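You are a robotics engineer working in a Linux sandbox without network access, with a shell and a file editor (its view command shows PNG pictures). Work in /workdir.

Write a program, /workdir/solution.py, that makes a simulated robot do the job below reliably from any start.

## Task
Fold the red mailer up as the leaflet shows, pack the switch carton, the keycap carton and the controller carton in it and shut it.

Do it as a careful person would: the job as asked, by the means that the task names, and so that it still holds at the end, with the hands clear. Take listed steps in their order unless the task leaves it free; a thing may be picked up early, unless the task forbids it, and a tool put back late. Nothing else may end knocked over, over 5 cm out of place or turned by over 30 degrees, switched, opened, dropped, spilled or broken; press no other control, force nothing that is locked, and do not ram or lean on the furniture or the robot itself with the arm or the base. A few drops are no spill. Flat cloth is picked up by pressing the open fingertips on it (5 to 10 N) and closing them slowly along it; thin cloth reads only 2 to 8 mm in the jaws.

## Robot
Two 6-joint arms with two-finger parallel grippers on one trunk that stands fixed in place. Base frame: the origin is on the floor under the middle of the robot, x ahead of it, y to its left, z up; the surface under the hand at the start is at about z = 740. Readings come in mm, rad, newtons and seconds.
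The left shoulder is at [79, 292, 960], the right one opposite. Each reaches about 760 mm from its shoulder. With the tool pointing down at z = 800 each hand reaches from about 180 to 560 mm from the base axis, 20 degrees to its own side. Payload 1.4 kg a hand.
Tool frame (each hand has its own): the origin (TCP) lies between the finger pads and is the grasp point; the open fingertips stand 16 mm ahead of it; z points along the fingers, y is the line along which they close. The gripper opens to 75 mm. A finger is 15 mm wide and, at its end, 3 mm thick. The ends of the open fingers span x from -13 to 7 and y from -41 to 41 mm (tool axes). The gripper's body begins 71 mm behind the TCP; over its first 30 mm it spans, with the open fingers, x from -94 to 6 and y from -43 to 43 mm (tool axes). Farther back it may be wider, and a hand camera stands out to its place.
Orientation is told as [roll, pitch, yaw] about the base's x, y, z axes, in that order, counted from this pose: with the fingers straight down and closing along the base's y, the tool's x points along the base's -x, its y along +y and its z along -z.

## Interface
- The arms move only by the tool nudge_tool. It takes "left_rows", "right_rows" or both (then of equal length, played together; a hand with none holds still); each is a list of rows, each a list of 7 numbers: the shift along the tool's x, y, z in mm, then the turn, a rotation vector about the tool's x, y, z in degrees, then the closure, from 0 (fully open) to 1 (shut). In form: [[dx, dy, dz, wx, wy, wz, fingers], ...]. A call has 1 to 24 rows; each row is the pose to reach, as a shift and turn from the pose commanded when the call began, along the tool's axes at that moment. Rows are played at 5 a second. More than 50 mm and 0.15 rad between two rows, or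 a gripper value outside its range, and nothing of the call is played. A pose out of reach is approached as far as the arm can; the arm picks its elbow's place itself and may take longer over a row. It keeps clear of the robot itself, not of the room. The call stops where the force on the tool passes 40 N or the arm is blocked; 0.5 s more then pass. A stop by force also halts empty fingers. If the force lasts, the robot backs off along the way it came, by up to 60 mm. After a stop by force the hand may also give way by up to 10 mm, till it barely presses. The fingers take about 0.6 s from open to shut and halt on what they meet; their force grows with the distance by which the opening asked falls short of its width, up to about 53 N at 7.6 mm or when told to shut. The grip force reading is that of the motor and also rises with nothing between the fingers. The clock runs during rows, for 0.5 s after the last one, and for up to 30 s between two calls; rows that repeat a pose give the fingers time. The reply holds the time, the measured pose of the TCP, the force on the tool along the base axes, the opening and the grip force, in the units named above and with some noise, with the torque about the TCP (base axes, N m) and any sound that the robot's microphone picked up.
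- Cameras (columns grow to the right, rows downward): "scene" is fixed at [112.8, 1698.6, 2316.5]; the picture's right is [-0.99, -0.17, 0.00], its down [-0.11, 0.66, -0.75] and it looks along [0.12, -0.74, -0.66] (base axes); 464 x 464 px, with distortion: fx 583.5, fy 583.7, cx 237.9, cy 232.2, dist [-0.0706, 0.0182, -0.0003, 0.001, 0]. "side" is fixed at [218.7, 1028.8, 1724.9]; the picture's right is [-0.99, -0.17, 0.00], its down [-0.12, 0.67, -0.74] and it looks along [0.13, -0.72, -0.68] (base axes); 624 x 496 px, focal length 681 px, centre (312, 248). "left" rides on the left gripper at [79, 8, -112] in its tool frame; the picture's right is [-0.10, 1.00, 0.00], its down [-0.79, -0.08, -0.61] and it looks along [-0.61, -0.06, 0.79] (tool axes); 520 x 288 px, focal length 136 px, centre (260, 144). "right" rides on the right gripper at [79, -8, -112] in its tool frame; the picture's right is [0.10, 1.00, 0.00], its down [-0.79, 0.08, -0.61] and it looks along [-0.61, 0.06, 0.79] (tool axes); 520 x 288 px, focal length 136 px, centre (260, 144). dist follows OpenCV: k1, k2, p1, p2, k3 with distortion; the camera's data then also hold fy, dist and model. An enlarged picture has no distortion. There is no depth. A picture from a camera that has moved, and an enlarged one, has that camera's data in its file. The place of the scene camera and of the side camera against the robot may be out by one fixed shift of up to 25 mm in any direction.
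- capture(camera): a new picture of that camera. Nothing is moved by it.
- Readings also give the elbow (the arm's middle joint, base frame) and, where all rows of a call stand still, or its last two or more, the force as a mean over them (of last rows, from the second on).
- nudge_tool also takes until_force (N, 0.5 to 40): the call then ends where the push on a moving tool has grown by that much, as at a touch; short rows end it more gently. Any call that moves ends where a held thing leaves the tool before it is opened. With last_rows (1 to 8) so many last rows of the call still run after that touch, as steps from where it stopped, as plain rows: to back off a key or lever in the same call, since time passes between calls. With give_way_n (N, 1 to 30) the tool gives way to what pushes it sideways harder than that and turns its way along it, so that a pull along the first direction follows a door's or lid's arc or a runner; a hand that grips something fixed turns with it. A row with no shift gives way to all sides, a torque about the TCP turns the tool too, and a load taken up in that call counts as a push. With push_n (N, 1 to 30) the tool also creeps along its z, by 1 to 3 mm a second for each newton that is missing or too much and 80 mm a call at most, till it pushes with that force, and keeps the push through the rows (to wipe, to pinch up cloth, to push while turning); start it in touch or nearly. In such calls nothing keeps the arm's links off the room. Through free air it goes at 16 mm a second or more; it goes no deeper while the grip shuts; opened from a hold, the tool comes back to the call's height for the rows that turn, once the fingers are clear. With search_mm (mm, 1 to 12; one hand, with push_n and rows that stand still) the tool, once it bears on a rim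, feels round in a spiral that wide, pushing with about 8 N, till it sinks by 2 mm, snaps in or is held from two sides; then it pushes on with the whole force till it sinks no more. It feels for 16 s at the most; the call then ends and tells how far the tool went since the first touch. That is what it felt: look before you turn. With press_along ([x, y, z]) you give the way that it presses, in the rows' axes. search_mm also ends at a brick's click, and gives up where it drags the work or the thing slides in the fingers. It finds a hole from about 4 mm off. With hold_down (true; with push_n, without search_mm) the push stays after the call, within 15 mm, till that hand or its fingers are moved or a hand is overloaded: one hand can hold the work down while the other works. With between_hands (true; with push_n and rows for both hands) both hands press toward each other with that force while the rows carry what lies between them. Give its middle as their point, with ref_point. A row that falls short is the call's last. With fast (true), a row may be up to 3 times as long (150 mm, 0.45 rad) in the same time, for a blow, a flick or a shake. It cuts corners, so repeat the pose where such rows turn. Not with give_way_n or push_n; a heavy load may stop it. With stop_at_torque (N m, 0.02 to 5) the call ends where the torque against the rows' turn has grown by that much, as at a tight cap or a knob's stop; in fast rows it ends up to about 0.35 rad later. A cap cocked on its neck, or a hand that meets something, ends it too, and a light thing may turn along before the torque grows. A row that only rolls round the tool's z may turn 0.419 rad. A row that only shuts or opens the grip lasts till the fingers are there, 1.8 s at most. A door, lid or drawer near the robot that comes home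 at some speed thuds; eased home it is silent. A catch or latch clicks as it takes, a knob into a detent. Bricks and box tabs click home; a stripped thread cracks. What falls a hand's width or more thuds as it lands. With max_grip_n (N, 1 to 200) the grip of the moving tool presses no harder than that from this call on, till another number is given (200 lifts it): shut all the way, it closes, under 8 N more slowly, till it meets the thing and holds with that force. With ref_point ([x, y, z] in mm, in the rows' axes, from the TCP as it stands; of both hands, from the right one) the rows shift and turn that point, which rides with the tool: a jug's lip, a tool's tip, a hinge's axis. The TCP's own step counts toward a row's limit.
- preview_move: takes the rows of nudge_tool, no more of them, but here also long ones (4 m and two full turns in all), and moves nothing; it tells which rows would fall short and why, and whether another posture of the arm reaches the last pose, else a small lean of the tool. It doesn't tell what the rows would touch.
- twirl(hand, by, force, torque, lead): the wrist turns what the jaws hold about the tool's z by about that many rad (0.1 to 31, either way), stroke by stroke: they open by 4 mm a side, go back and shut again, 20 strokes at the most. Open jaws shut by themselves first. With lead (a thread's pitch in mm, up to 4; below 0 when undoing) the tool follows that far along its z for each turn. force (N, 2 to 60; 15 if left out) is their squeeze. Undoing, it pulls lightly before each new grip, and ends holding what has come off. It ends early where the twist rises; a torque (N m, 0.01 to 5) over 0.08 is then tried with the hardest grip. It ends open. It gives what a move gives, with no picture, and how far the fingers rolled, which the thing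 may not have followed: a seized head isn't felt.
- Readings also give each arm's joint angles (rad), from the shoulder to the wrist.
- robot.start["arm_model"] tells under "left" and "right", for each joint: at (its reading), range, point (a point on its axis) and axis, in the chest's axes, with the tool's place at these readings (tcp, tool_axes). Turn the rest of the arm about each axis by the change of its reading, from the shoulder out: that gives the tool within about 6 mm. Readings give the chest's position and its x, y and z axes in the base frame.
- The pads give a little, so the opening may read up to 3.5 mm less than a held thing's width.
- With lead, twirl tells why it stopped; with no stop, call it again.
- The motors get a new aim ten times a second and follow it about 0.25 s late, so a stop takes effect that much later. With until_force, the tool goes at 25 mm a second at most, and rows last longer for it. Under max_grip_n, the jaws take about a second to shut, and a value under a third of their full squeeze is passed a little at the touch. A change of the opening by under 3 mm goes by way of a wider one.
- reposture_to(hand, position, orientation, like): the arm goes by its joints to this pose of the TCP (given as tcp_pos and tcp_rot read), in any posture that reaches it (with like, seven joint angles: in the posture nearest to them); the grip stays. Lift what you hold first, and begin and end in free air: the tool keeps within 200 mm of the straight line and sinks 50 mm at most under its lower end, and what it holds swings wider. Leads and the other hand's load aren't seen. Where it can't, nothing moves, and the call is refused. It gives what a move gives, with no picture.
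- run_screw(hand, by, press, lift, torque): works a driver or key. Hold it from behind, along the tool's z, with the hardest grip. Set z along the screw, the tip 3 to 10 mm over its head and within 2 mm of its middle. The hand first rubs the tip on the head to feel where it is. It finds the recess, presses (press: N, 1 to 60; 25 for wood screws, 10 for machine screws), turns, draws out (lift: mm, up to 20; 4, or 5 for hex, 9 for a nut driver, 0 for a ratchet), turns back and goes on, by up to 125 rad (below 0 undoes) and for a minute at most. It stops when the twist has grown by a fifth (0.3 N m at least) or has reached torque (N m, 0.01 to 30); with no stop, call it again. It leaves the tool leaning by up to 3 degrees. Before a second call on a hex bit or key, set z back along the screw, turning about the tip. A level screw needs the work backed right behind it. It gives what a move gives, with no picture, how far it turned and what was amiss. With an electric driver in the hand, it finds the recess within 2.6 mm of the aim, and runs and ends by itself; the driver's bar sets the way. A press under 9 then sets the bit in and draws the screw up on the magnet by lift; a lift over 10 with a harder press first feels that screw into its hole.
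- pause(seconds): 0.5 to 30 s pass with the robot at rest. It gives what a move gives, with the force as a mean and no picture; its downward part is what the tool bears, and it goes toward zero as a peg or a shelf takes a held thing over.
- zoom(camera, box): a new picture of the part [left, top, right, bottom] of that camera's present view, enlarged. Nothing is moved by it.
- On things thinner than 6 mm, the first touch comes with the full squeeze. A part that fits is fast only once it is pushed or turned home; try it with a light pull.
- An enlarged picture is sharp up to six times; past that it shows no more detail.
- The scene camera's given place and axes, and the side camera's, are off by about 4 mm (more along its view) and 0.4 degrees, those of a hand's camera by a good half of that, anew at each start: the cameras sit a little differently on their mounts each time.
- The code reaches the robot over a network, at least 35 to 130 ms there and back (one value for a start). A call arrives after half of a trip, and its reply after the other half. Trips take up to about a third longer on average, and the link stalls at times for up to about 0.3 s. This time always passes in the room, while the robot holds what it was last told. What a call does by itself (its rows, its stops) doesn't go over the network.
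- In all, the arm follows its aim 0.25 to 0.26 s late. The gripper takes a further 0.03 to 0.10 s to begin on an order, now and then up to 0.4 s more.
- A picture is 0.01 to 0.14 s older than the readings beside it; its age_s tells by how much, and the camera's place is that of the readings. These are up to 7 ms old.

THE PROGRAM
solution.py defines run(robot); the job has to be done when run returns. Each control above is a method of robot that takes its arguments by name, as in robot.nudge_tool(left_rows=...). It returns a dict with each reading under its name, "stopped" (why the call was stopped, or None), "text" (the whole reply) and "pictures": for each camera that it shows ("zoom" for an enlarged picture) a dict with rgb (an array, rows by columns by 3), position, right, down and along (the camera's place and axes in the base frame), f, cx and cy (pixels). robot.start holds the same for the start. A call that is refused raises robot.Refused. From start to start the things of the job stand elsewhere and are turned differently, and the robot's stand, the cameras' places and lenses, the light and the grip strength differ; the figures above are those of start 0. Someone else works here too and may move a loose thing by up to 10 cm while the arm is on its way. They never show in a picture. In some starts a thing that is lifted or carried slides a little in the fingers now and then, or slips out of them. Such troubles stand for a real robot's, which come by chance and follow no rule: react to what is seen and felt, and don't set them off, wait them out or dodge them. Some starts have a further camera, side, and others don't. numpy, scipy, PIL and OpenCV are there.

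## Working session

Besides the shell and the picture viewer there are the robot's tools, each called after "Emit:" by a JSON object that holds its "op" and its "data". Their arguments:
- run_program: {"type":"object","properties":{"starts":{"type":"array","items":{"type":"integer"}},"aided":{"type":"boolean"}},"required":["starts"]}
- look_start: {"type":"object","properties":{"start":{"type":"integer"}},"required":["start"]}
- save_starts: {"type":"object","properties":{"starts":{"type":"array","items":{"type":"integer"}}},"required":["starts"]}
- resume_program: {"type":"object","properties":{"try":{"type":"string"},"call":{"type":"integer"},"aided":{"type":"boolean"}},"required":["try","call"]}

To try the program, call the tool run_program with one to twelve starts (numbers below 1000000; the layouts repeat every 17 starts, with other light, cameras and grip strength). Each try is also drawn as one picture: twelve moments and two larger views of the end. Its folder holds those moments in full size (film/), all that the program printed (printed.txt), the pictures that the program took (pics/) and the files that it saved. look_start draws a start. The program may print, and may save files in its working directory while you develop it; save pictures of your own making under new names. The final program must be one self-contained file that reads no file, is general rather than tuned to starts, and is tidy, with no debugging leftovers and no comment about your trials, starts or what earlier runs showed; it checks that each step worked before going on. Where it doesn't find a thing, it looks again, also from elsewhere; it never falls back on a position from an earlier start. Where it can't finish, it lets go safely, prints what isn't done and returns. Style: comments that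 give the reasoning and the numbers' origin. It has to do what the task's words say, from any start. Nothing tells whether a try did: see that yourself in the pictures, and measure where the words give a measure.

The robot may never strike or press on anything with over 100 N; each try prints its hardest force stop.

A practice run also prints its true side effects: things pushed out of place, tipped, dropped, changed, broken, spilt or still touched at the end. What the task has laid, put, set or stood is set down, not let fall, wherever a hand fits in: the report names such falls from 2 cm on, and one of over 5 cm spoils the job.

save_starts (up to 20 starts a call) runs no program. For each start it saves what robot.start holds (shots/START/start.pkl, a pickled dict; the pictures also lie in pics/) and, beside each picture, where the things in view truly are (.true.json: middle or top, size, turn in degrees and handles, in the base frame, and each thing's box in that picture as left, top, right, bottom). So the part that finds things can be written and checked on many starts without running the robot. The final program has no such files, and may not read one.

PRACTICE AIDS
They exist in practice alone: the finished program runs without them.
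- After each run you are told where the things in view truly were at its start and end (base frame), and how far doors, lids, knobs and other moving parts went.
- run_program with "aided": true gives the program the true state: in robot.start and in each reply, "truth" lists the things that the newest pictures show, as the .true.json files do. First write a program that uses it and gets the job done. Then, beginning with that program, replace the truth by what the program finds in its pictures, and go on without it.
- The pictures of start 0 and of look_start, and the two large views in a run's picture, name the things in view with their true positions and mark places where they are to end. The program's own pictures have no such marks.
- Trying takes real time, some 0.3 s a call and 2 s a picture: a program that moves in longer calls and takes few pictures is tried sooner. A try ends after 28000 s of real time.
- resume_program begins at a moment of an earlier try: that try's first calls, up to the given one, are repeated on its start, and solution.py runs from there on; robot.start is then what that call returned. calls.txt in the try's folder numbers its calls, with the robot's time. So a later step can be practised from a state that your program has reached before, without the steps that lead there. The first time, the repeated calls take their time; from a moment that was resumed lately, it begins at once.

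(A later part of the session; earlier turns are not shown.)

```bash
cd /workdir/dev; cat arm.py; cat x.py
```

```text
import base64
HANDS=('left','right'); TABLE=740.
TIP=np.array([1.,0,16]); APEX=np.array([7.3,38.6,13.])
STICK=np.array([.003,.0065,.005,.004,.004,.004])
SPRING=np.array([80,80,80,10,10,10.])
LASH_TORQUE=np.array([1,1,1,.05,.03,.01])
PAR_MEAN=np.r_[np.zeros(6),[0,.001,0,.006,.006,0],[0,0,0,.001,.001,.001],np.zeros(12)]
PAR_SIGMA=np.r_[np.radians([.5,.7,.7,1.4,1.4,1.4]),[.0005,.001,.001,.004,.004,.003],[.001]*6,[.7]*3,np.radians([.25]*3),[2.]*3,np.radians([.7,.7,.2])]
def log(*a):
    with open('log.txt','a') as f: print(*[np.round(x,1).tolist() if isinstance(x,np.ndarray) else (round(float(x),2) if isinstance(x,float) else x) for x in a],file=f)
def rec(**k):
    with open('rec.pkl','ab') as f: pickle.dump(k,f)
def twist(x): return pose(x[:3],rotvec(x[3:]))
def gap(A,B): return np.r_[A[:3,3]-B[:3,3],logrot(A[:3,:3]@B[:3,:3].T)]
def tip_pose(p,R): return pose(np.asarray(p,float)-R@TIP,R)
class Stop(Exception): pass
class Arm:
    def __init__(s,name,start):
        s.name=name; s.chain=Chain(start['arm_model'][name],np.array(start['chest position']))
        s.cmd=pose(start[name+'_tcp_pos'],from_rpy(start[name+'_tcp_rot'])); s.aim=s.cmd; s.grip=0.
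        s.q=s.chain.at.copy(); s.qaim=s.q.copy(); s.side=np.zeros(6); s.trim=np.zeros(6); s.push=np.zeros(6); s.qcmd=s.q.copy()
        s.cam=inv(s.cmd)@cam_pose(start['pictures'][name]); s.par=PAR_MEAN.copy()
    def sag(s,q):
        F,J,P=s.chain.fk(q,True); com=[(P[1]+P[2])/2,(P[2]+P[3])/2,P[4],(P[5]*2+F[:3,3])/3]
        return np.array([sum(m*np.cross(c-P[i],[0,0,-.00981])@J[3:,i] for c,m,f in zip(com,(1.5,1,.8,.9),(1,2,3,5)) if f>=i) for i in range(6)])
    def bent(s,par,sag): return par[:6]+par[6:12]*sag+par[12:18]*np.tanh(sag/LASH_TORQUE)
    def stand(s,par): return pose(s.chain.pt[0])@twist(par[24:])@pose(-s.chain.pt[0])
    def true(s,q=None,par=None,sag=None):
        q=s.q if q is None else q; par=s.par if par is None else par
        return s.stand(par)@s.chain.fk(q+s.bent(par,s.sag(q) if sag is None else sag))@twist(par[18:24])
    def joints(s,T,q,margin=0.):
        qt,e=s.chain.ik(inv(s.stand(s.par))@T@inv(twist(s.par[18:24])),q+s.par[:6],margin)
        return qt-s.bent(s.par,s.sag(qt)),e
    def give(s,q):
        F,J,_=s.chain.fk(q,True); return np.r_[J[:3]+np.cross(J[3:].T,F[:3,:3]@TIP).T,J[3:]].T/1000/SPRING[:,None]
    def command(s,T,F):
        q,e=s.joints(T,s.qaim)
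        if e>2: log('  unreachable',s.name,e,q,T[:3,3]); raise Stop('unreachable')
        qc=q+s.give(q)@F
        s.side=np.clip(s.side+(q-s.qaim)/.004,-1,1); s.qaim=q; s.aim=T; s.push=F; s.qcmd=qc+STICK*s.side+s.trim
        return s.chain.fk(s.qcmd)
    def felt(s):
        w=np.array([.2,.2,.2,1,1,1])*SPRING/10
        return np.linalg.lstsq(s.give(s.q)[:,:3]*w[:,None],(s.qcmd-s.q-STICK*s.side)*w,rcond=None)[0]
    def tip(s): return apply(s.true(),TIP)
class Rig:
    def __init__(s,robot,state=None):
        s.robot=robot; s.truth={}; s.calls=0; s.views=[]
        if state: s.__dict__.update(state)
        else: s.arm={h:Arm(h,robot.start) for h in HANDS}; s.fixed={c:p for c,p in robot.start['pictures'].items() if c not in HANDS}
        s.note(robot.start)
    def save(s,name):
        st={k:v for k,v in s.__dict__.items() if k not in('robot','r')}
        st['arm']={h:{k:(v.__dict__ if k=='chain' else v) for k,v in a.__dict__.items()} for h,a in s.arm.items()}
        st['fixed']={c:{**p,'rgb':np.zeros(p['rgb'].shape[:2]+(0,))} for c,p in s.fixed.items()}
        pickle.dump(st,open('st_%s.pkl'%name,'wb')); log('== saved',name,'call',s.calls,'t',s.r['t'])
    def call(s,name,**k):
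        s.calls+=1; return s.note(getattr(s.robot,name)(**k))
    def note(s,r):
        for e in r.get('truth',[]): s.truth[e['name'].replace('red mailer ','')]=e
        s.fresh=[e['name'].replace('red mailer ','') for e in r.get('truth',[])]
        if 'left_tcp_pos' in r:
            s.r=r
            for h,a in s.arm.items(): a.q=np.array(r[h+'_joint angles'])[JOINTS]
        return r
    def angles(s):
        m=s.truth['red mailer']
        return ' '.join('%s=%.1f'%(SHORT.get(k,k),s.truth[k]['now']) for k in sorted(s.fresh) if 'now' in s.truth[k] and abs(s.truth[k]['now'])>.5)+' | %d %d %d y%d t%s'%(*m['centre'],m['yaw'],m.get('tilt'))
    def play(s,paths,grips={},**kw):
        n=max(len(p) for p in paths.values())
        for first in range(0,n,24):
            args={}
            for h,p in paths.items():
                a=s.arm[h]; I=inv(a.cmd); a.grip=grips.get(h,a.grip); rows=[]
                for i in range(first,min(n,first+24)):
                    T,F,*w=p[min(i,len(p)-1)]; a.cmd=a.command(T,F); D=I@a.cmd
                    if w and w[0] is not None: a.grip=float(np.clip(1-w[0]/75,0,1))
                    rows.append([*map(float,D[:3,3]),*map(float,np.degrees(logrot(D[:3,:3]))),float(a.grip)])
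                args[h+'_rows']=rows
            r=s.call('nudge_tool',**args,**kw)
            rec(kind='move',aim={h:a.aim for h,a in s.arm.items()},true={h:a.true() for h,a in s.arm.items()},r={k:v for k,v in r.items() if k not in('pictures','text')})
            extra=[l for l in r['text'].split('\n') if not l.startswith(('left_','right_','chest','t:','stops so far')) and 'joints allow' not in l]
            if r['stopped'] or extra: log('  !!',r['stopped'],extra)
            if r['stopped']: s.resync(); raise Stop(r['stopped'])
            if 'out of reach' in r['text']: raise Stop('short')
        return r
    def resync(s):
        for h,a in s.arm.items():
            a.cmd=pose(s.r[h+'_tcp_pos'],from_rpy(s.r[h+'_tcp_rot'])); a.qaim=a.q.copy(); a.qcmd=a.q.copy(); a.aim=a.true(); a.push=np.zeros(6); a.side=np.zeros(6)
    def line(s,h,*Ts,mm=35,rad=.11):
        out=[]; A,F=s.arm[h].aim,s.arm[h].push; w0=75*(1-s.arm[h].grip)
        for B in Ts:
            B,G,*w=B if isinstance(B,tuple) else (B,np.zeros(6)); w=w[0] if w else None; dF=np.linalg.norm((G-F)*[1,1,.6,.005,.005,.005])
            d=gap(A,B); n=int(max(1,np.ceil(np.linalg.norm(d[:3])/mm+dF/3),np.ceil(np.linalg.norm(d[3:])/rad+dF/4)))
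            if w is not None: n=max(n,int(np.ceil(abs(w-w0)/12)))
            out+=[(blend(A,B,k),F+(G-F)*k,None if w is None else w0+(w-w0)*k) for k in np.arange(1,n+1)/n]; A,F=B,G; w0=w0 if w is None else w
        return out
    def go(s,h,*Ts,grip=None,mm=35,**kw):
        return s.play({h:s.line(h,*Ts,mm=mm)},{} if grip is None else {h:grip},**kw)
    def both(s,L,R,mm=35,grips={}):
        return s.play({'left':s.line('left',*L,mm=mm),'right':s.line('right',*R,mm=mm)},grips)
    def err(s,h): return s.arm[h].tip()-apply(s.arm[h].aim,TIP)
    def force(s,h): return np.array(s.r[h+'_force'])
    def snap(s,cam): return s.call('capture',camera=cam)['pictures'][cam]
    def zoom(s,cam,box): return s.call('zoom',camera=cam,box=[float(b) for b in box])['pictures']['zoom']
    def zoom_at(s,cam,P,half):
        pic=s.fixed[cam]; X=apply(inv(cam_pose(pic)),P); x,y=project(pic,X); w=half/X[2]*pic['f']; H,W=pic['rgb'].shape[:2]
        return s.zoom(cam,[max(0,x-w),max(0,y-w),min(W,x+w),min(H,y+w)])
    def at(s,u,v,z=0): return apply(s.B,[u,v,z])
SHORT={'front wall':'front','back wall':'back','tuck flap':'tuck'}
for _w,_s in(('left','L'),('right','R')):
    for _a,_b in(('outer wall','outer'),('wall top','top'),('inner wall','inner'),('front ear','fear'),('back ear','bear'),('lid wing','wing')): SHORT[_w+' '+_a]=_b+_s
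def restore(robot):
    st=pickle.loads(base64.b64decode(STATE))
    for h,d in st['arm'].items():
        a=Arm.__new__(Arm); a.push=np.zeros(3); a.qcmd=d['q']; a.__dict__.update(d); a.push=np.r_[a.push,0,0,0][:6]; a.chain=Chain.__new__(Chain); a.chain.__dict__.update(d['chain']); st['arm'][h]=a
    return Rig(robot,st)
def find_tips(g,h):
    a=g.arm[h]; pic=g.zoom(h,[205,105,315,165]); R=cv2.GaussianBlur(pic['rgb'][...,0].astype('f4'),(0,0),1)
    seen=[]; I=inv(a.cam)
    for sg in(-1,1):
        x,y=project(pic,apply(I,APEX*[1,sg,1])).astype(int); x0,y0=max(0,x-45),max(0,y-45)
        w=R[y0:y+60,x0:x+45]; dark=w<(np.median(w[:12])+np.percentile(w[-30:],15))/2
        n,lab,stats,_=cv2.connectedComponentsWithStats(dark.astype('u1')); k=1+stats[1:,4].argmax(); ys,xs=np.nonzero(lab==k)
        top=ys<=ys.min()+3; seen.append([xs[top].mean()+x0,ys.min()+y0-.5])
    from scipy.optimize import least_squares
    o=least_squares(lambda d:(project(pic,apply(I,APEX*np.array([[1,-1,1],[1,1,1]])+d))-seen).ravel(),np.zeros(3))
    log('tips',h,o.x,o.fun); a.cam=pose(-o.x)@a.cam
def solve_calibration(g):
    from scipy.optimize import least_squares
    B0=g.B; n=len(PAR_MEAN)
    def unpack(x): return {'left':PAR_MEAN+x[:n]*PAR_SIGMA,'right':PAR_MEAN+x[n:2*n]*PAR_SIGMA},B0@pose([*x[-3:-1],0],rz(x[-1]))
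    def res(x):
        par,B=unpack(x); out=[x[:-3]]
        for h,q,sag,T in g.views:
            out.append(gap(g.arm[h].true(q,par[h],sag),B@T@inv(g.arm[h].cam))*[2,2,2,500,500,500])
        return np.concatenate(out)
    o=least_squares(res,np.zeros(2*n+3),max_nfev=4); par,g.B=unpack(o.x)
    for h in HANDS: g.arm[h].par=par[h]; g.arm[h].aim=g.arm[h].true(g.arm[h].qaim)
    log('calib',o.fun[2*n:].reshape(-1,6).std(0),g.B[:3,3],np.degrees(logrot(g.B[:3,:3]))[2]); rec(kind='calib',x=o.x)
def view(g,h):
    a=g.arm[h]; pic=g.snap(h); T,n,res=fit_flat(pic,inv(a.true()@a.cam)@g.B)
    if n>100 and res<.2: g.views.append((h,a.q.copy(),a.sag(a.q),inv(T)))
    else: log('bad view',h,n,res)
    return inv(T)@inv(a.cam)
def calibrate(g):
    c=g.B[:3,3]
    for h,sg in(('right',-1),('left',1)):
        o='left' if h=='right' else 'right'
        g.go(o,pose([300,-330*sg,900],R_DOWN))
        for k,(dx,dy,z,yaw,pitch,roll) in enumerate([(40,40,110,20,0,0),(0,0,70,80,-15,0),(-40,20,80,70,0,-25),(30,90,70,40,-30,10),(100,140,70,0,0,25),(100,50,90,-15,-15,-20),(80,40,70,60,-25,15)]):
            T=pose(c+[dx,dy*sg,z],rz(-sg*yaw)@ry(pitch)@rx(-sg*roll)@R_DOWN); g.go(h,T,T)
            if k==0: find_tips(g,h)
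            view(g,h)
    solve_calibration(g)
R0=np.array([[0,-1,0],[-1,0,0],[0,0,-1.]])
SIDE={'right':1,'left':-1}; OTHER={'right':'left','left':'right'}
def held(lean=0,pitch=0,yaw=0):
    """Right hand's attitude in the box frame. lean: top outward, pitch: top toward the robot, yaw: fin inward."""
    return ry(lean)@rx(pitch)@rz(yaw)@R0
def W(g,h,p,R,F=(0,0,0),pt=TIP,*more):
    if more and np.isscalar(more[-1]): return (*W(g,h,p,R,F,pt,*more[:-1]),more[-1])
    """more: further (force, tool point) pairs"""
    M=g.B[:3,:3]@np.diag([SIDE[h],1,1.]); Y=np.diag([1,SIDE[h],1.]); R=M@R@Y
    w=sum(np.r_[M@f,np.cross(R@Y@(np.array(at)-TIP),M@f)] for f,at in((F,pt),*more))
    return pose(g.B[:3,3]+M@p-R@Y@pt,R),w
def loc(g,h): return apply(inv(g.B),g.arm[h].tip())*[SIDE[h],1,1]
def felt(g,h): return g.B[:3,:3].T@g.arm[h].felt()*[SIDE[h],1,1]
def st(g,h,*a): log(*a,loc(g,h),'F',felt(g,h),g.angles())
def go(g,h,*ws,**k): return g.go(h,*[W(g,h,*w) for w in ws],**k)
def both(g,h,a,b,**k):
    P={h:[W(g,h,*w) for w in a],OTHER[h]:[W(g,OTHER[h],*w) for w in b]}
    return g.both(P['left'],P['right'],**k)
def press(p,R,N=22): return [(np.add(p,[0,0,25]),R),(np.add(p,[0,0,5]),R),(p,R,(0,0,-N))]
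def look(g,h,free={},tag=''):
    a=g.arm[h]; pic=g.snap(h); C=a.true()@a.cam
    rec(kind='look',pic=dict(pic),C=C,B=g.B,fold=dict(g.fold),truth=dict(g.truth),fresh=g.fresh)
    g.B,g.fold,q=fit_box([(pic,C)],g.B,g.fold,free)
    log('look',tag,g.B[:2,3],np.degrees(logrot(g.B[:3,:3]))[2],{n:round(g.fold[n]) for n in free},q['n'],q['share'],q['res'],'T:',g.angles())
    if q['n']: cv2.imwrite('look%03d.png'%g.calls,overlay(pic,q['cams'][0],g.B,g.fold))
def peek(g,p=(0,0,40),half=170,cam='side'): g.zoom_at(cam,g.at(*p),half)
def on_panel(g,name,p,**ang): return apply(panel_poses({**g.fold,**ang})[name],p)
def lifted(T,z): return pose(T[:3,3]+[0,0,z],T[:3,:3])
def drag(g,B1,P=(175,-15,3),R=None,N=3):
    R=held(15,15,0) if R is None else R
    both(g,'right',press(P,R,N),press(P,R,N))
    B0=g.B; paths={h:[] for h in HANDS}; prev={h:W(g,h,P,R)[0][:3,3] for h in HANDS}
    for s in np.linspace(0,1,11)[1:]:
        g.B=blend(B0,B1,s)
        for h in HANDS:
            T=W(g,h,P,R)[0]; paths[h].append((T,np.r_[.55*N*unit(T[:3,3]-prev[h])+[0,0,-N],0,0,0])); prev[h]=T[:3,3]
    for h in HANDS: paths[h].append(paths[h][-1])
    g.both(paths['left'],paths['right'])
    up=[(P,R),(np.add(P,[0,0,30]),R)]; both(g,'right',up,up)
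def front_edge(g,u,th,R,N,T,c,r=109.4,z=3):
    p=on_panel(g,'front',(u,-r,z),front=th); t=np.radians(th)
    return (p,R,(0,N*np.cos(t)+T*np.sin(t),-N*np.sin(t)+T*np.cos(t)),c)
O=np.zeros(3)
END=np.array([[x,y,16.] for x in(-4,6) for y in(-2.2,2.2)])
def sole(R): return END[(END@R[2]).argmin()]
def land(p,R,N=1,pt=None,top=25,side=(0,0)):
    """Down to a touch: the finger's lowest corner ends at height p[2], pt over p."""
    pt=sole(R) if pt is None else np.array(pt,float); p=np.add(p,[0,0,R[2]@(pt-sole(R))])
    return [(p+[0,0,z],R,O,pt) for z in(top,13,7,3.5)]+[(p,R,(0,0,-min(N,2)),pt),(p,R,(*side,-N),pt)]
def press(p,R,N=19,side=(0,0)): return land(p,R,N,side=side)
VIEW=((170,-120,110),held(10,0,25))
def home(g,*hs,x=325,y=170,z=110):
    """Viewing pose, fixed in the robot's frame."""
    B=g.B; g.B=pose([x,0,TABLE],rz(-90)); P={h:g.line(h,W(g,h,(y,0,z),held(10,0,25))) for h in hs or HANDS}; g.B=B; g.play(P)
HINGE=np.array([0,-51.5,1.5])
def tipped(f): return pose(HINGE-rx(f)@HINGE,rx(f))
def show(g,f,**fold):
    """dry run only: check the present hand poses against this state of the box"""
    if 'clear' in globals():
        B=g.B; old=g.fold; g.B=B@tipped(f); g.fold={**old,**fold}; g.play({h:[(a.aim,a.push)] for h,a in g.arm.items()}); g.B=B; g.fold=old
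```

```bash
cd /workdir/dev; cat kin.py; cat model.py; cat fit.py; cat steps.py
```

```text
import numpy as np, cv2, pickle, time
from scipy.spatial.transform import Rotation as Rot
R_DOWN = np.diag([-1., 1., -1.])
def rotvec(v): return cv2.Rodrigues(np.asarray(v, float))[0]
def logrot(R): return Rot.from_matrix(R).as_rotvec()
def rx(d): return rotvec([np.radians(d),0,0])
def ry(d): return rotvec([0,np.radians(d),0])
def rz(d): return rotvec([0,0,np.radians(d)])
def unit(v):
    v=np.asarray(v,float); return v/np.linalg.norm(v)
def pose(p=(0,0,0),R=np.eye(3)):
    T=np.eye(4); T[:3,:3]=R; T[:3,3]=p; return T
def inv(T):
    return pose(-T[:3,:3].T@T[:3,3],T[:3,:3].T)
def apply(T,P): return np.asarray(P,float)@T[:3,:3].T+T[:3,3]
def from_rpy(r): return Rot.from_euler('xyz',r).as_matrix()@R_DOWN
def to_rpy(R): return Rot.from_matrix(R@R_DOWN).as_euler('xyz')
def blend(A,B,s):
    return pose(A[:3,3]*(1-s)+B[:3,3]*s, A[:3,:3]@rotvec(s*logrot(A[:3,:3].T@B[:3,:3])))
def axes(z,y):
    z=unit(z); y=unit(np.asarray(y,float)-z*np.dot(y,z)); return np.c_[np.cross(y,z),y,z]
JOINTS=[0,1,3,4,5,6]
class Chain:
    def __init__(s,m,chest):
        s.at=np.array(m['at'])[JOINTS]; s.rng=np.array(m['range'])[JOINTS]
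        s.pt=np.array(m['point'])[JOINTS]+chest; s.ax=np.array([unit(a) for a in np.array(m['axis'])[JOINTS]])
        s.T0=pose(np.array(m['tcp'])+chest,Rot.from_matrix(np.array(m['tool_axes']).T).as_matrix())
    def fk(s,q,full=False):
        R=np.eye(3); t=np.zeros(3); P=np.zeros((6,3)); A=np.zeros((6,3))
        for i in range(6):
            P[i]=R@s.pt[i]+t; A[i]=R@s.ax[i]
            R=R@rotvec(s.ax[i]*(q[i]-s.at[i])); t=P[i]-R@s.pt[i]
        T=pose(t,R)@s.T0
        if not full: return T
        return T,np.r_[np.cross(A,T[:3,3]-P).T,A.T],P
    def ik(s,T,q=None,margin=0.0,n=40):
        q=np.array(s.at if q is None else q,float); W=np.array([1,1,1,200,200,200.])
        for _ in range(n):
            F,J,_p=s.fk(q,True)
            e=np.r_[T[:3,3]-F[:3,3],logrot(T[:3,:3]@F[:3,:3].T)]*W
            if np.linalg.norm(e)<.05: break
            J=J*W[:,None]
            d=np.linalg.solve(J.T@J+25*np.eye(6),J.T@e)
            q=np.clip(q+d*min(1,.4/np.abs(d).max()),s.rng[:,0]+margin,s.rng[:,1]-margin)
        return q,np.linalg.norm(e)
CARD=3.0
def mirrored(half): return half+[(-u,v) for u,v in half[::-1]]
def flipped(pts,su,sv=1):
    out=[(u*su,v*sv) for u,v in pts]; return out if su*sv>0 else out[::-1]
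EAR=[(90,55),(133,55),(137.4,59.3),(137.4,91.7),(112.8,105.9),(90,107.4)]
PANELS={'base':(None,None,None,mirrored([(93,-51.5),(93,51.5)])),
 'front':('base',(0,-51.5),(0,-1),mirrored([(0,-98.6),(5.6,-100),(9.6,-104),(11,-109.4),(90,-109.4),(90,-51.5)])),
 'back':('base',(0,51.5),(0,1),mirrored([(90,51.5),(90,110)])),
 'lid':('back',(0,110),(0,1),mirrored([(82.3,110),(82.3,209.6)])),
 'tuck':('lid',(0,209.6),(0,1),mirrored([(77.3,209.6),(77.3,240),(75.6,248.3),(70.8,255.3),(63.8,259.9),(55.5,261.6)]))}
for _s,_u in(('R',1),('L',-1)):
    PANELS['outer'+_s]=('base',(93*_u,0),(_u,0),flipped([(93,-51.5),(99,-53),(151.3,-53),(151.3,53),(99,53),(93,51.5)],_u))
    PANELS['top'+_s]=('outer'+_s,(151.3*_u,0),(_u,0),flipped([(151.3,-48.9),(158.1,-48.7),(158.1,48.7),(151.3,48.9)],_u))
    PANELS['inner'+_s]=('top'+_s,(158.1*_u,0),(_u,0),flipped([(158.1,-48.7),(214,-45.5),(214,45.5),(158.1,48.7)],_u))
    PANELS['fear'+_s]=('front',(90*_u,0),(_u,0),flipped(EAR,_u,-1))
    PANELS['bear'+_s]=('back',(90*_u,0),(_u,0),flipped(EAR,_u))
    PANELS['wing'+_s]=('lid',(82.3*_u,0),(_u,0),flipped([(82.3,113.4),(90.4,114.2),(97.5,117.3),(104.9,122.4),(115,132.1),(123,142.5),(131,155),(131,186),(82.3,203.2)],_u))
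def panel_poses(angles):
    out={}
    for n,(par,at,d,_) in PANELS.items():
        if par is None: out[n]=np.eye(4); continue
        R=rotvec(np.array([d[1],-d[0],0])*np.radians(angles.get(n,0.))); p=np.array([*at,CARD/2])
        out[n]=out[par]@pose(p-R@p,R)
    return out
def flat_outline(step=3.):
    polys=[np.array(p[3],'f4') for p in PANELS.values()]; P=[];N=[]
    for pl in polys:
        for a,b in zip(pl,np.roll(pl,-1,0)):
            L=np.linalg.norm(b-a)
            if L<3: continue
            t=(b-a)/L; nrm=np.array([t[1],-t[0]]); k=max(1,int(L/step))
            for i in range(k):
                p=a+t*L*(i+.5)/k
                if all(cv2.pointPolygonTest(o,tuple(map(float,p+nrm*d)),False)<0 for o in polys for d in(1,3,5,7)):
                    P.append([*p,CARD]);N.append([*nrm,0])
    return np.array(P),np.array(N)
OUT_P,OUT_N=flat_outline()
def cam_pose(pic): return pose(pic['position'],Rot.from_matrix(np.c_[pic['right'],pic['down'],pic['along']]).as_matrix())
def project(pic,X):
    z=np.maximum(X[...,2],1e-3); x=X[...,0]/z; y=X[...,1]/z
    if 'dist' in pic:
        k1,k2,p1,p2,k3=pic['dist']; r=np.minimum(x*x+y*y,1.5); k=1+r*(k1+r*(k2+r*k3))
        x,y=x*k+2*p1*x*y+p2*(r+2*x*x),y*k+p1*(r+2*y*y)+2*p2*x*y
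    return np.stack([x*pic['f']+pic['cx']-.5,y*pic.get('fy',pic['f'])+pic['cy']-.5],-1)
def sample(img,xy):
    return cv2.remap(img,xy[...,0].astype('f4'),xy[...,1].astype('f4'),cv2.INTER_LINEAR,borderMode=cv2.BORDER_CONSTANT,borderValue=0)
def fit_flat(pic,T,reach=(30,30,20,12,8,5,3,2,2,2)):
    """T: blank in camera"""
    rgb=pic['rgb'].astype('f4'); H,W=rgb.shape[:2]
    red=rgb[...,0]-rgb[...,1]; lum=rgb[...,1]
    isred=(red>.35*rgb[...,0])&(red>15)&(rgb[...,2]>.6*lum); top=np.median(red[isred]) if isred.any() else 50; gr=np.median(lum[isred])
    for w in reach:
        X=apply(T,OUT_P); xy=project(pic,X); t=np.cross(OUT_N,[0,0,1])
        tt=project(pic,apply(T,OUT_P+t))-xy; nn=project(pic,apply(T,OUT_P+OUT_N))-xy
        n=np.c_[tt[:,1],-tt[:,0]]; n/=np.linalg.norm(n,axis=1)[:,None]+1e-9; n*=np.sign((n*nn).sum(1))[:,None]
        ok=(X[:,2]>20)&(xy[:,0]>3)&(xy[:,0]<W-4)&(xy[:,1]>3)&(xy[:,1]<H-4)
        s=np.arange(-w-6,w+8.1,.5); L=xy[:,None]+s[None,:,None]*n[:,None]
        a=sample(red,L); l=sample(lum,L)
        k=np.arange(12,len(s)-16)
        gdt=a[:,k-2]+a[:,k-1]-a[:,k+1]-a[:,k+2]
        good=(a[:,k-6]>.6*top)&(a[:,k+6]<.45*top)&(np.maximum(l[:,k+8],l[:,k+15])>gr*1.15)
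        sc=np.where(good,gdt,0)*(1-.5*np.abs(s[k])/w); j=sc.argmax(1); I=np.arange(len(j))
        ok&=sc[I,j]>.25*top
        jj=np.clip(j[:,None]+np.arange(-3,4),0,len(k)-1); gw=np.maximum(gdt[I[:,None],jj]-.3*gdt[I,j][:,None],0)
        d=(gw*s[k][jj]).sum(1)/(gw.sum(1)+1e-9)
        if ok.sum()<20: return T,0,99
        X=X[ok];n=n[ok];d=d[ok]; c=X.mean(0)
        g3=np.c_[n*pic['f']/X[:,2:],-(n*X[:,:2]).sum(1)*pic['f']/X[:,2]**2]
        J=np.c_[g3,np.cross(X-c,g3)]; x=np.zeros(6); pr=np.diag([1,1,1,200**2,200**2,200**2])*(.002*w*w)
        for sg in(w,w/2,w/4,w/6):
            wt=1/(1+((d-J@x)/sg)**2); x=np.linalg.solve(J.T@(J*wt[:,None])+pr,J.T@(wt*d))
        R=rotvec(x[3:]); T=pose(c+x[:3]-R@c,R)@T
    return T,int(ok.sum()),float(np.median(np.abs(d-J@x)))
def rim_points(step=4.):
    out=[]
    for k,(par,at,d,poly) in enumerate(PANELS.values()):
        pl=np.array(poly,float)
        for a,b in zip(pl,np.roll(pl,-1,0)):
            L=np.linalg.norm(b-a); t=(b-a)/(L+1e-9); n=int(L/step)
            out+=[[k,*(a+t*L*(i+.5)/n),t[1],-t[0]] for i in range(n)]
    out=np.array(out); z=np.zeros((len(out),1))
    return out[:,0].astype(int),np.c_[out[:,1:3],z],np.c_[out[:,3:],z]
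RIM_K,RIM_P,RIM_N=rim_points()
NAMES=list(PANELS)
def carried(name):
    """Panels that a crease moves."""
    return [name]+[m for n,p in PANELS.items() if p[0]==name for m in carried(n)]
MOVED={n:np.isin(RIM_K,[NAMES.index(m) for m in carried(n)]) for n in NAMES}
def facing(T):
    """Panel pose in a camera, shifted to the face that the camera sees."""
    return T@pose([0,0,CARD*(inv(T)[2,3]>CARD/2)])
def draw(pic,T,angles):
    mask=np.zeros(pic['rgb'].shape[:2],'u1')
    for n,P in panel_poses(angles).items():
        X=apply(facing(T@P),np.c_[PANELS[n][3],np.zeros(len(PANELS[n][3]))])
        if X[:,2].min()>10: cv2.fillPoly(mask,[np.round(project(pic,X)*16).astype('i4')],1,shift=4)
    return cv2.morphologyEx(mask,cv2.MORPH_CLOSE,np.ones((3,3),'u1'))
def colours(pic):
    """Per pixel: is it card, is it plainly something else (lit and not red)."""
    if 'card' not in pic:
        R,G,B=cv2.GaussianBlur(pic['rgb'].astype('f4'),(0,0),.6).transpose(2,0,1)
        pic['card']=(R-G>.38*R)&(R-G>10)&(B>.6*G)&(B<1.6*G+5)
        pic['green']=np.median(G[pic['card']]) if pic['card'].any() else 40
        pic['other']=(R-G<.25*R)&(G>1.15*pic['green'])
    return pic['card'],pic['other']
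def edge_offsets(pic,T,angles,reach):
    """Silhouette points of the model (camera frame), their picture normals and how far off the seen edge lies."""
    card,other=colours(pic); H,W=card.shape
    F=np.array([facing(T@P) for P in panel_poses(angles).values()])[RIM_K]
    turn=lambda V:np.einsum('nij,nj->ni',F[:,:3,:3],V)
    X=turn(RIM_P)+F[:,:3,3]; xy=project(pic,X)
    t=project(pic,X+turn(np.cross(RIM_N,[0,0,1])))-xy; out=project(pic,X+turn(RIM_N))-xy
    n=np.c_[t[:,1],-t[:,0]]; n/=np.linalg.norm(n,axis=1)[:,None]+1e-9; n*=np.sign((n*out).sum(1))[:,None]
    m=sample(draw(pic,T,angles),xy[:,None]+np.array([-4,-2,2,3.5,5,7])[None,:,None]*n[:,None])
    I=np.nonzero((X[:,2]>20)&(xy>3).all(1)&(xy<[W-4,H-4]).all(1)&m[:,:2].all(1)&~m[:,2:].any(1))[0]
    if len(I)<10: return I[:0],X[:0],n[:0],np.zeros(0),len(I)
    s=np.arange(-reach-6,reach+8.1,.5); L=xy[I,None]+s[None,:,None]*n[I,None]
    rgb=pic['rgb'].astype('f4'); a=sample(rgb[...,0]-rgb[...,1],L); c=sample(card.astype('f4'),L)>.5; o=sample(other.astype('f4'),L)>.5
    k=np.arange(12,len(s)-16); drop=a[:,k-2]+a[:,k-1]-a[:,k+1]-a[:,k+2]
    good=c[:,k-5]&~c[:,k+5]&(o[:,k+8]|o[:,k+15])
    score=np.where(good,drop,0)*(1-.5*np.abs(s[k])/reach); j=score.argmax(1); r=np.arange(len(j))
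    jj=np.clip(j[:,None]+np.arange(-3,4),0,len(k)-1); w=np.maximum(drop[r[:,None],jj]-.3*drop[r,j][:,None],0)
    d=(w*s[k][jj]).sum(1)/(w.sum(1)+1e-9); ok=score[r,j]>5
    return I[ok],X[I[ok]],n[I[ok]],d[ok],len(I)
def fit_box(shots,B,angles,free={},reach=(14,10,6,4,3,2,2),cam_sigma=(.7,.003)):
    """shots: (picture, camera pose). free: crease -> how far (degrees) it may be off."""
    angles={**{n:0. for n in free},**angles}; names=list(free); m=3+len(names); cams=[C for _,C in shots]
    sigma=np.r_[50,50,.5,np.radians([free[n] for n in names]),np.tile(np.repeat(cam_sigma,3),len(shots))]; total=np.zeros(len(sigma))
    for w in reach:
        Js=[];ds=[];seen=0; P=panel_poses(angles)
        for i,((pic,_),C) in enumerate(zip(shots,cams)):
            T=inv(C)@B; I,X,n,d,cnt=edge_offsets(pic,T,angles,w); seen+=cnt
            g=np.c_[n*pic['f']/X[:,2:],-(n*X[:,:2]).sum(1)*pic['f']/X[:,2]**2]
            about=lambda A,ax:(np.cross(A[:3,:3]@ax,X-A[:3,3])*g).sum(1)
            J=np.zeros((len(d),len(sigma))); J[:,:2]=g@T[:3,:2]; J[:,2]=about(T,[0,0,1])
            for j,name in enumerate(names):
                _,at,o,_=PANELS[name]; J[:,3+j]=about(T@P[name]@pose([*at,CARD/2]),[o[1],-o[0],0])*MOVED[name][I]
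            J[:,m+6*i:m+6*i+6]=-np.c_[g,np.cross(X,g)]; Js.append(J);ds.append(d)
        J=np.vstack(Js); d=np.concatenate(ds)
        if len(d)<20: return B,angles,dict(n=0,share=0,res=9,sd=sigma[:m])
        x=np.zeros(len(sigma))
        for sg in(w,w/2,w/4,max(.3,w/6)):
            wt=1/(1+((d-J@x)/sg)**2)/(.5*w)**2; A=J.T@(J*wt[:,None])+np.diag(sigma**-2); x=np.linalg.solve(A,J.T@(wt*d)-total/sigma**2)
        total+=x; B=B@pose([*x[:2],0],rotvec([0,0,x[2]]))
        for name,dx in zip(names,x[3:]): angles[name]+=np.degrees(dx)
        cams=[C@twist(x[m+6*i:m+6*i+6]) for i,C in enumerate(cams)]
    e=np.abs(d-J@x); sd=np.sqrt(np.diag(np.linalg.inv(A)))[:m]*np.r_[1,1,[57.3]*(m-2)]
    return B,angles,dict(n=int((e<1).sum()),share=(e<1).sum()/seen,res=float(np.median(e)),sd=sd,cams=cams)
def overlay(pic,C,B,angles,k=2):
    im=cv2.resize(pic['rgb'][...,::-1],None,fx=k,fy=k,interpolation=cv2.INTER_CUBIC)
    for n,P in panel_poses(angles).items():
        X=apply(facing(inv(C)@B@P),np.c_[PANELS[n][3],np.zeros(len(PANELS[n][3]))])
        if X[:,2].min()>10: cv2.polylines(im,[np.round(((project(pic,X)+.5)*k-.5)*16).astype('i4')],True,(0,255,255),1,cv2.LINE_AA,4)
    return im
def looks(g,hs=HANDS,**free):
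    home(g)
    for h in hs: look(g,h,free,h[0])
def pin_down(p,R,N=19,side=(0,0)): return [(np.add(p,[25,-10,105]),R),(np.add(p,[8,-4,45]),R)]+press(p,R,N,side)
def pin_up(p,R): return [(p,R,(0,0,-2),sole(R)),(np.add(p,[0,0,8]),R),(np.add(p,[8,-4,45]),R),(np.add(p,[25,-10,105]),R)]
def fold_front(g,h='right'):
    u=27; pin=((28,22,3),held(22,6,90)); f0=g.fold['front']; c=np.array([1,-2.2,16.])
    def P(th,M,N=0,gap=0):
        pitch=np.interp(th,[35,70,95,125],[28,18,20,45]); R=held(43,pitch,90)
        t=np.radians(th); er=np.array([0,-np.cos(t),np.sin(t)]); et=np.array([0,np.sin(t),np.cos(t)])
        # the finger's face is steeper than the wall by this much; then it bears on the wall's edge
        wedge=max(0,90-pitch+14-th); s=np.radians(wedge); lever=58 if wedge>2 else 43
        tip=HINGE+[u,0,0]+58*er-(1.5+gap)*et-14*(np.cos(s)*er+np.sin(s)*et)
        return (tip,R,M/lever*et-N*er,c),lever,et
    p=P(f0,0)[0]
    both(g,h,[(p[0]+[50,-20,80],*p[1:])]*10+[(p[0]+[8,-16,14],*p[1:]),(p[0]+[0,-9,0],*p[1:])],pin_down(*pin,24))
    for ths in((f0,f0+10,f0+20,f0+30),(65,75),(85,),(95,),(105,),(117,),(129,),(141,)):
        ws=[P(th,270*min(1,(th-f0)/30),np.interp(th,[25,55,75],[2,1.5,0]))[0] for th in ths]
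        both(g,h,ws,[(*pin,(0,-3,-24),sole(pin[1]))]); w,lever,et=P(ths[-1],0)
        peek(g,(0,-30,30),120); st(g,h,ths[-1],'err',g.B[:3,:3].T@g.err(h),'M',felt(g,h)@et*lever)
    show(g,0,front=140); g.call('pause',seconds=20)
    both(g,h,[P(th,M)[0] for th,M in((130,200),(115,130),(100,60),(85,0),(72,0))]+[((u+45,-100,110),held(30,15,90))],[(*pin,(0,0,-20),sole(pin[1]))]*9+pin_up(*pin)); g.fold['front']=82
def wing_pinch(g,h,e=40):
    z=np.array([-np.cos(np.radians(e)),-np.sin(np.radians(e)),0]); R=axes(z,[0,0,1])
    if R[1,0]>0: R=axes(z,[0,0,-1])
    w=g.fold.get('wing'+h[0].upper(),0); l0=g.fold['lid']
    def K(f,b,out=0,N=0,T=0,lid=None):
        P=tipped(f)@panel_poses(dict(back=b,lid=l0 if lid is None else lid,wingR=w))['wingR']
        return (apply(P,[110,170,1.5]-out*z),P[:3,:3]@R,N*P[:3,1]+T*P[:3,2],O)
    return K
def fold_back(g,h='right'):
    pin=((142,5,3),held(35,0,0)); b0=g.fold['back']; c=(1,0,16)
    def P(b,T,out=0):
        t=np.radians(b); R=rx(np.interp(b,[75,110,140],[-5,12,22]))@held(62,0,90)
        p=on_panel(g,'lid',(92,172,-2.5),back=b,lid=g.fold['lid']+T*2.5)
        return (p+[out,0,0],R,T*np.array([0,-np.sin(t),np.cos(t)]),c)
    both(g,h,[((230,20,130),held(45,5,60)),P(b0-6,0,65),P(b0-6,0)],pin_down(*pin,18))
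    go(g,h,*[P(b,2.6*(b-b0)/(140-b0)) for b in np.linspace(b0,142,8)]); show(g,0,back=140,lid=6)
    peek(g,(0,0,80),200); st(g,h,'back140'); g.call('pause',seconds=20)
    go(g,h,*[P(b,max(0,(b-82)/25)) for b in(130,115,100,85,72)],P(72,0,65),((230,0,150),held(25,5,50))); g.fold['back']=82
    go(g,OTHER[h],*pin_up(*pin))
def fold_ears(g,h):
    pin=((25,12,3),held(25,17,90)); R=held(40,0,-62); s='R' if h=='right' else 'L'
    for k,(wall,sv) in enumerate((('b',1),('f',-1))):
        def P(a,F,r=34,z=13):
            t=np.radians(a); n=np.array([np.sin(t),sv*np.cos(t),0])
            return (np.array([90+r*np.cos(t),sv*(53-r*np.sin(t)),z])+n*5,held(40,np.interp(a,[40,120],[0,18]) if sv>0 else 0,-62),-F*n)
        way=[((185,sv*40,90),R),((160,sv*70,35),R),P(-18,0,38)]
        if k==0: both(g,h,way,pin_down(*pin,19))
        else: go(g,h,*way)
        go(g,h,*[P(a,2.2) for a in(10,30,50,70,90,110,125,141)]); show(g,0,**{wall+'ear'+s:140})
        g.call('pause',seconds=12)
        go(g,h,*[P(a,F) for a,F in((125,1.4),(105,.6),(85,0),(60,0))],((150,sv*25,30),R)); g.fold[wall+'ear'+s]=80
    both(g,h,[((185,-30,100),R)],pin_up(*pin))
```

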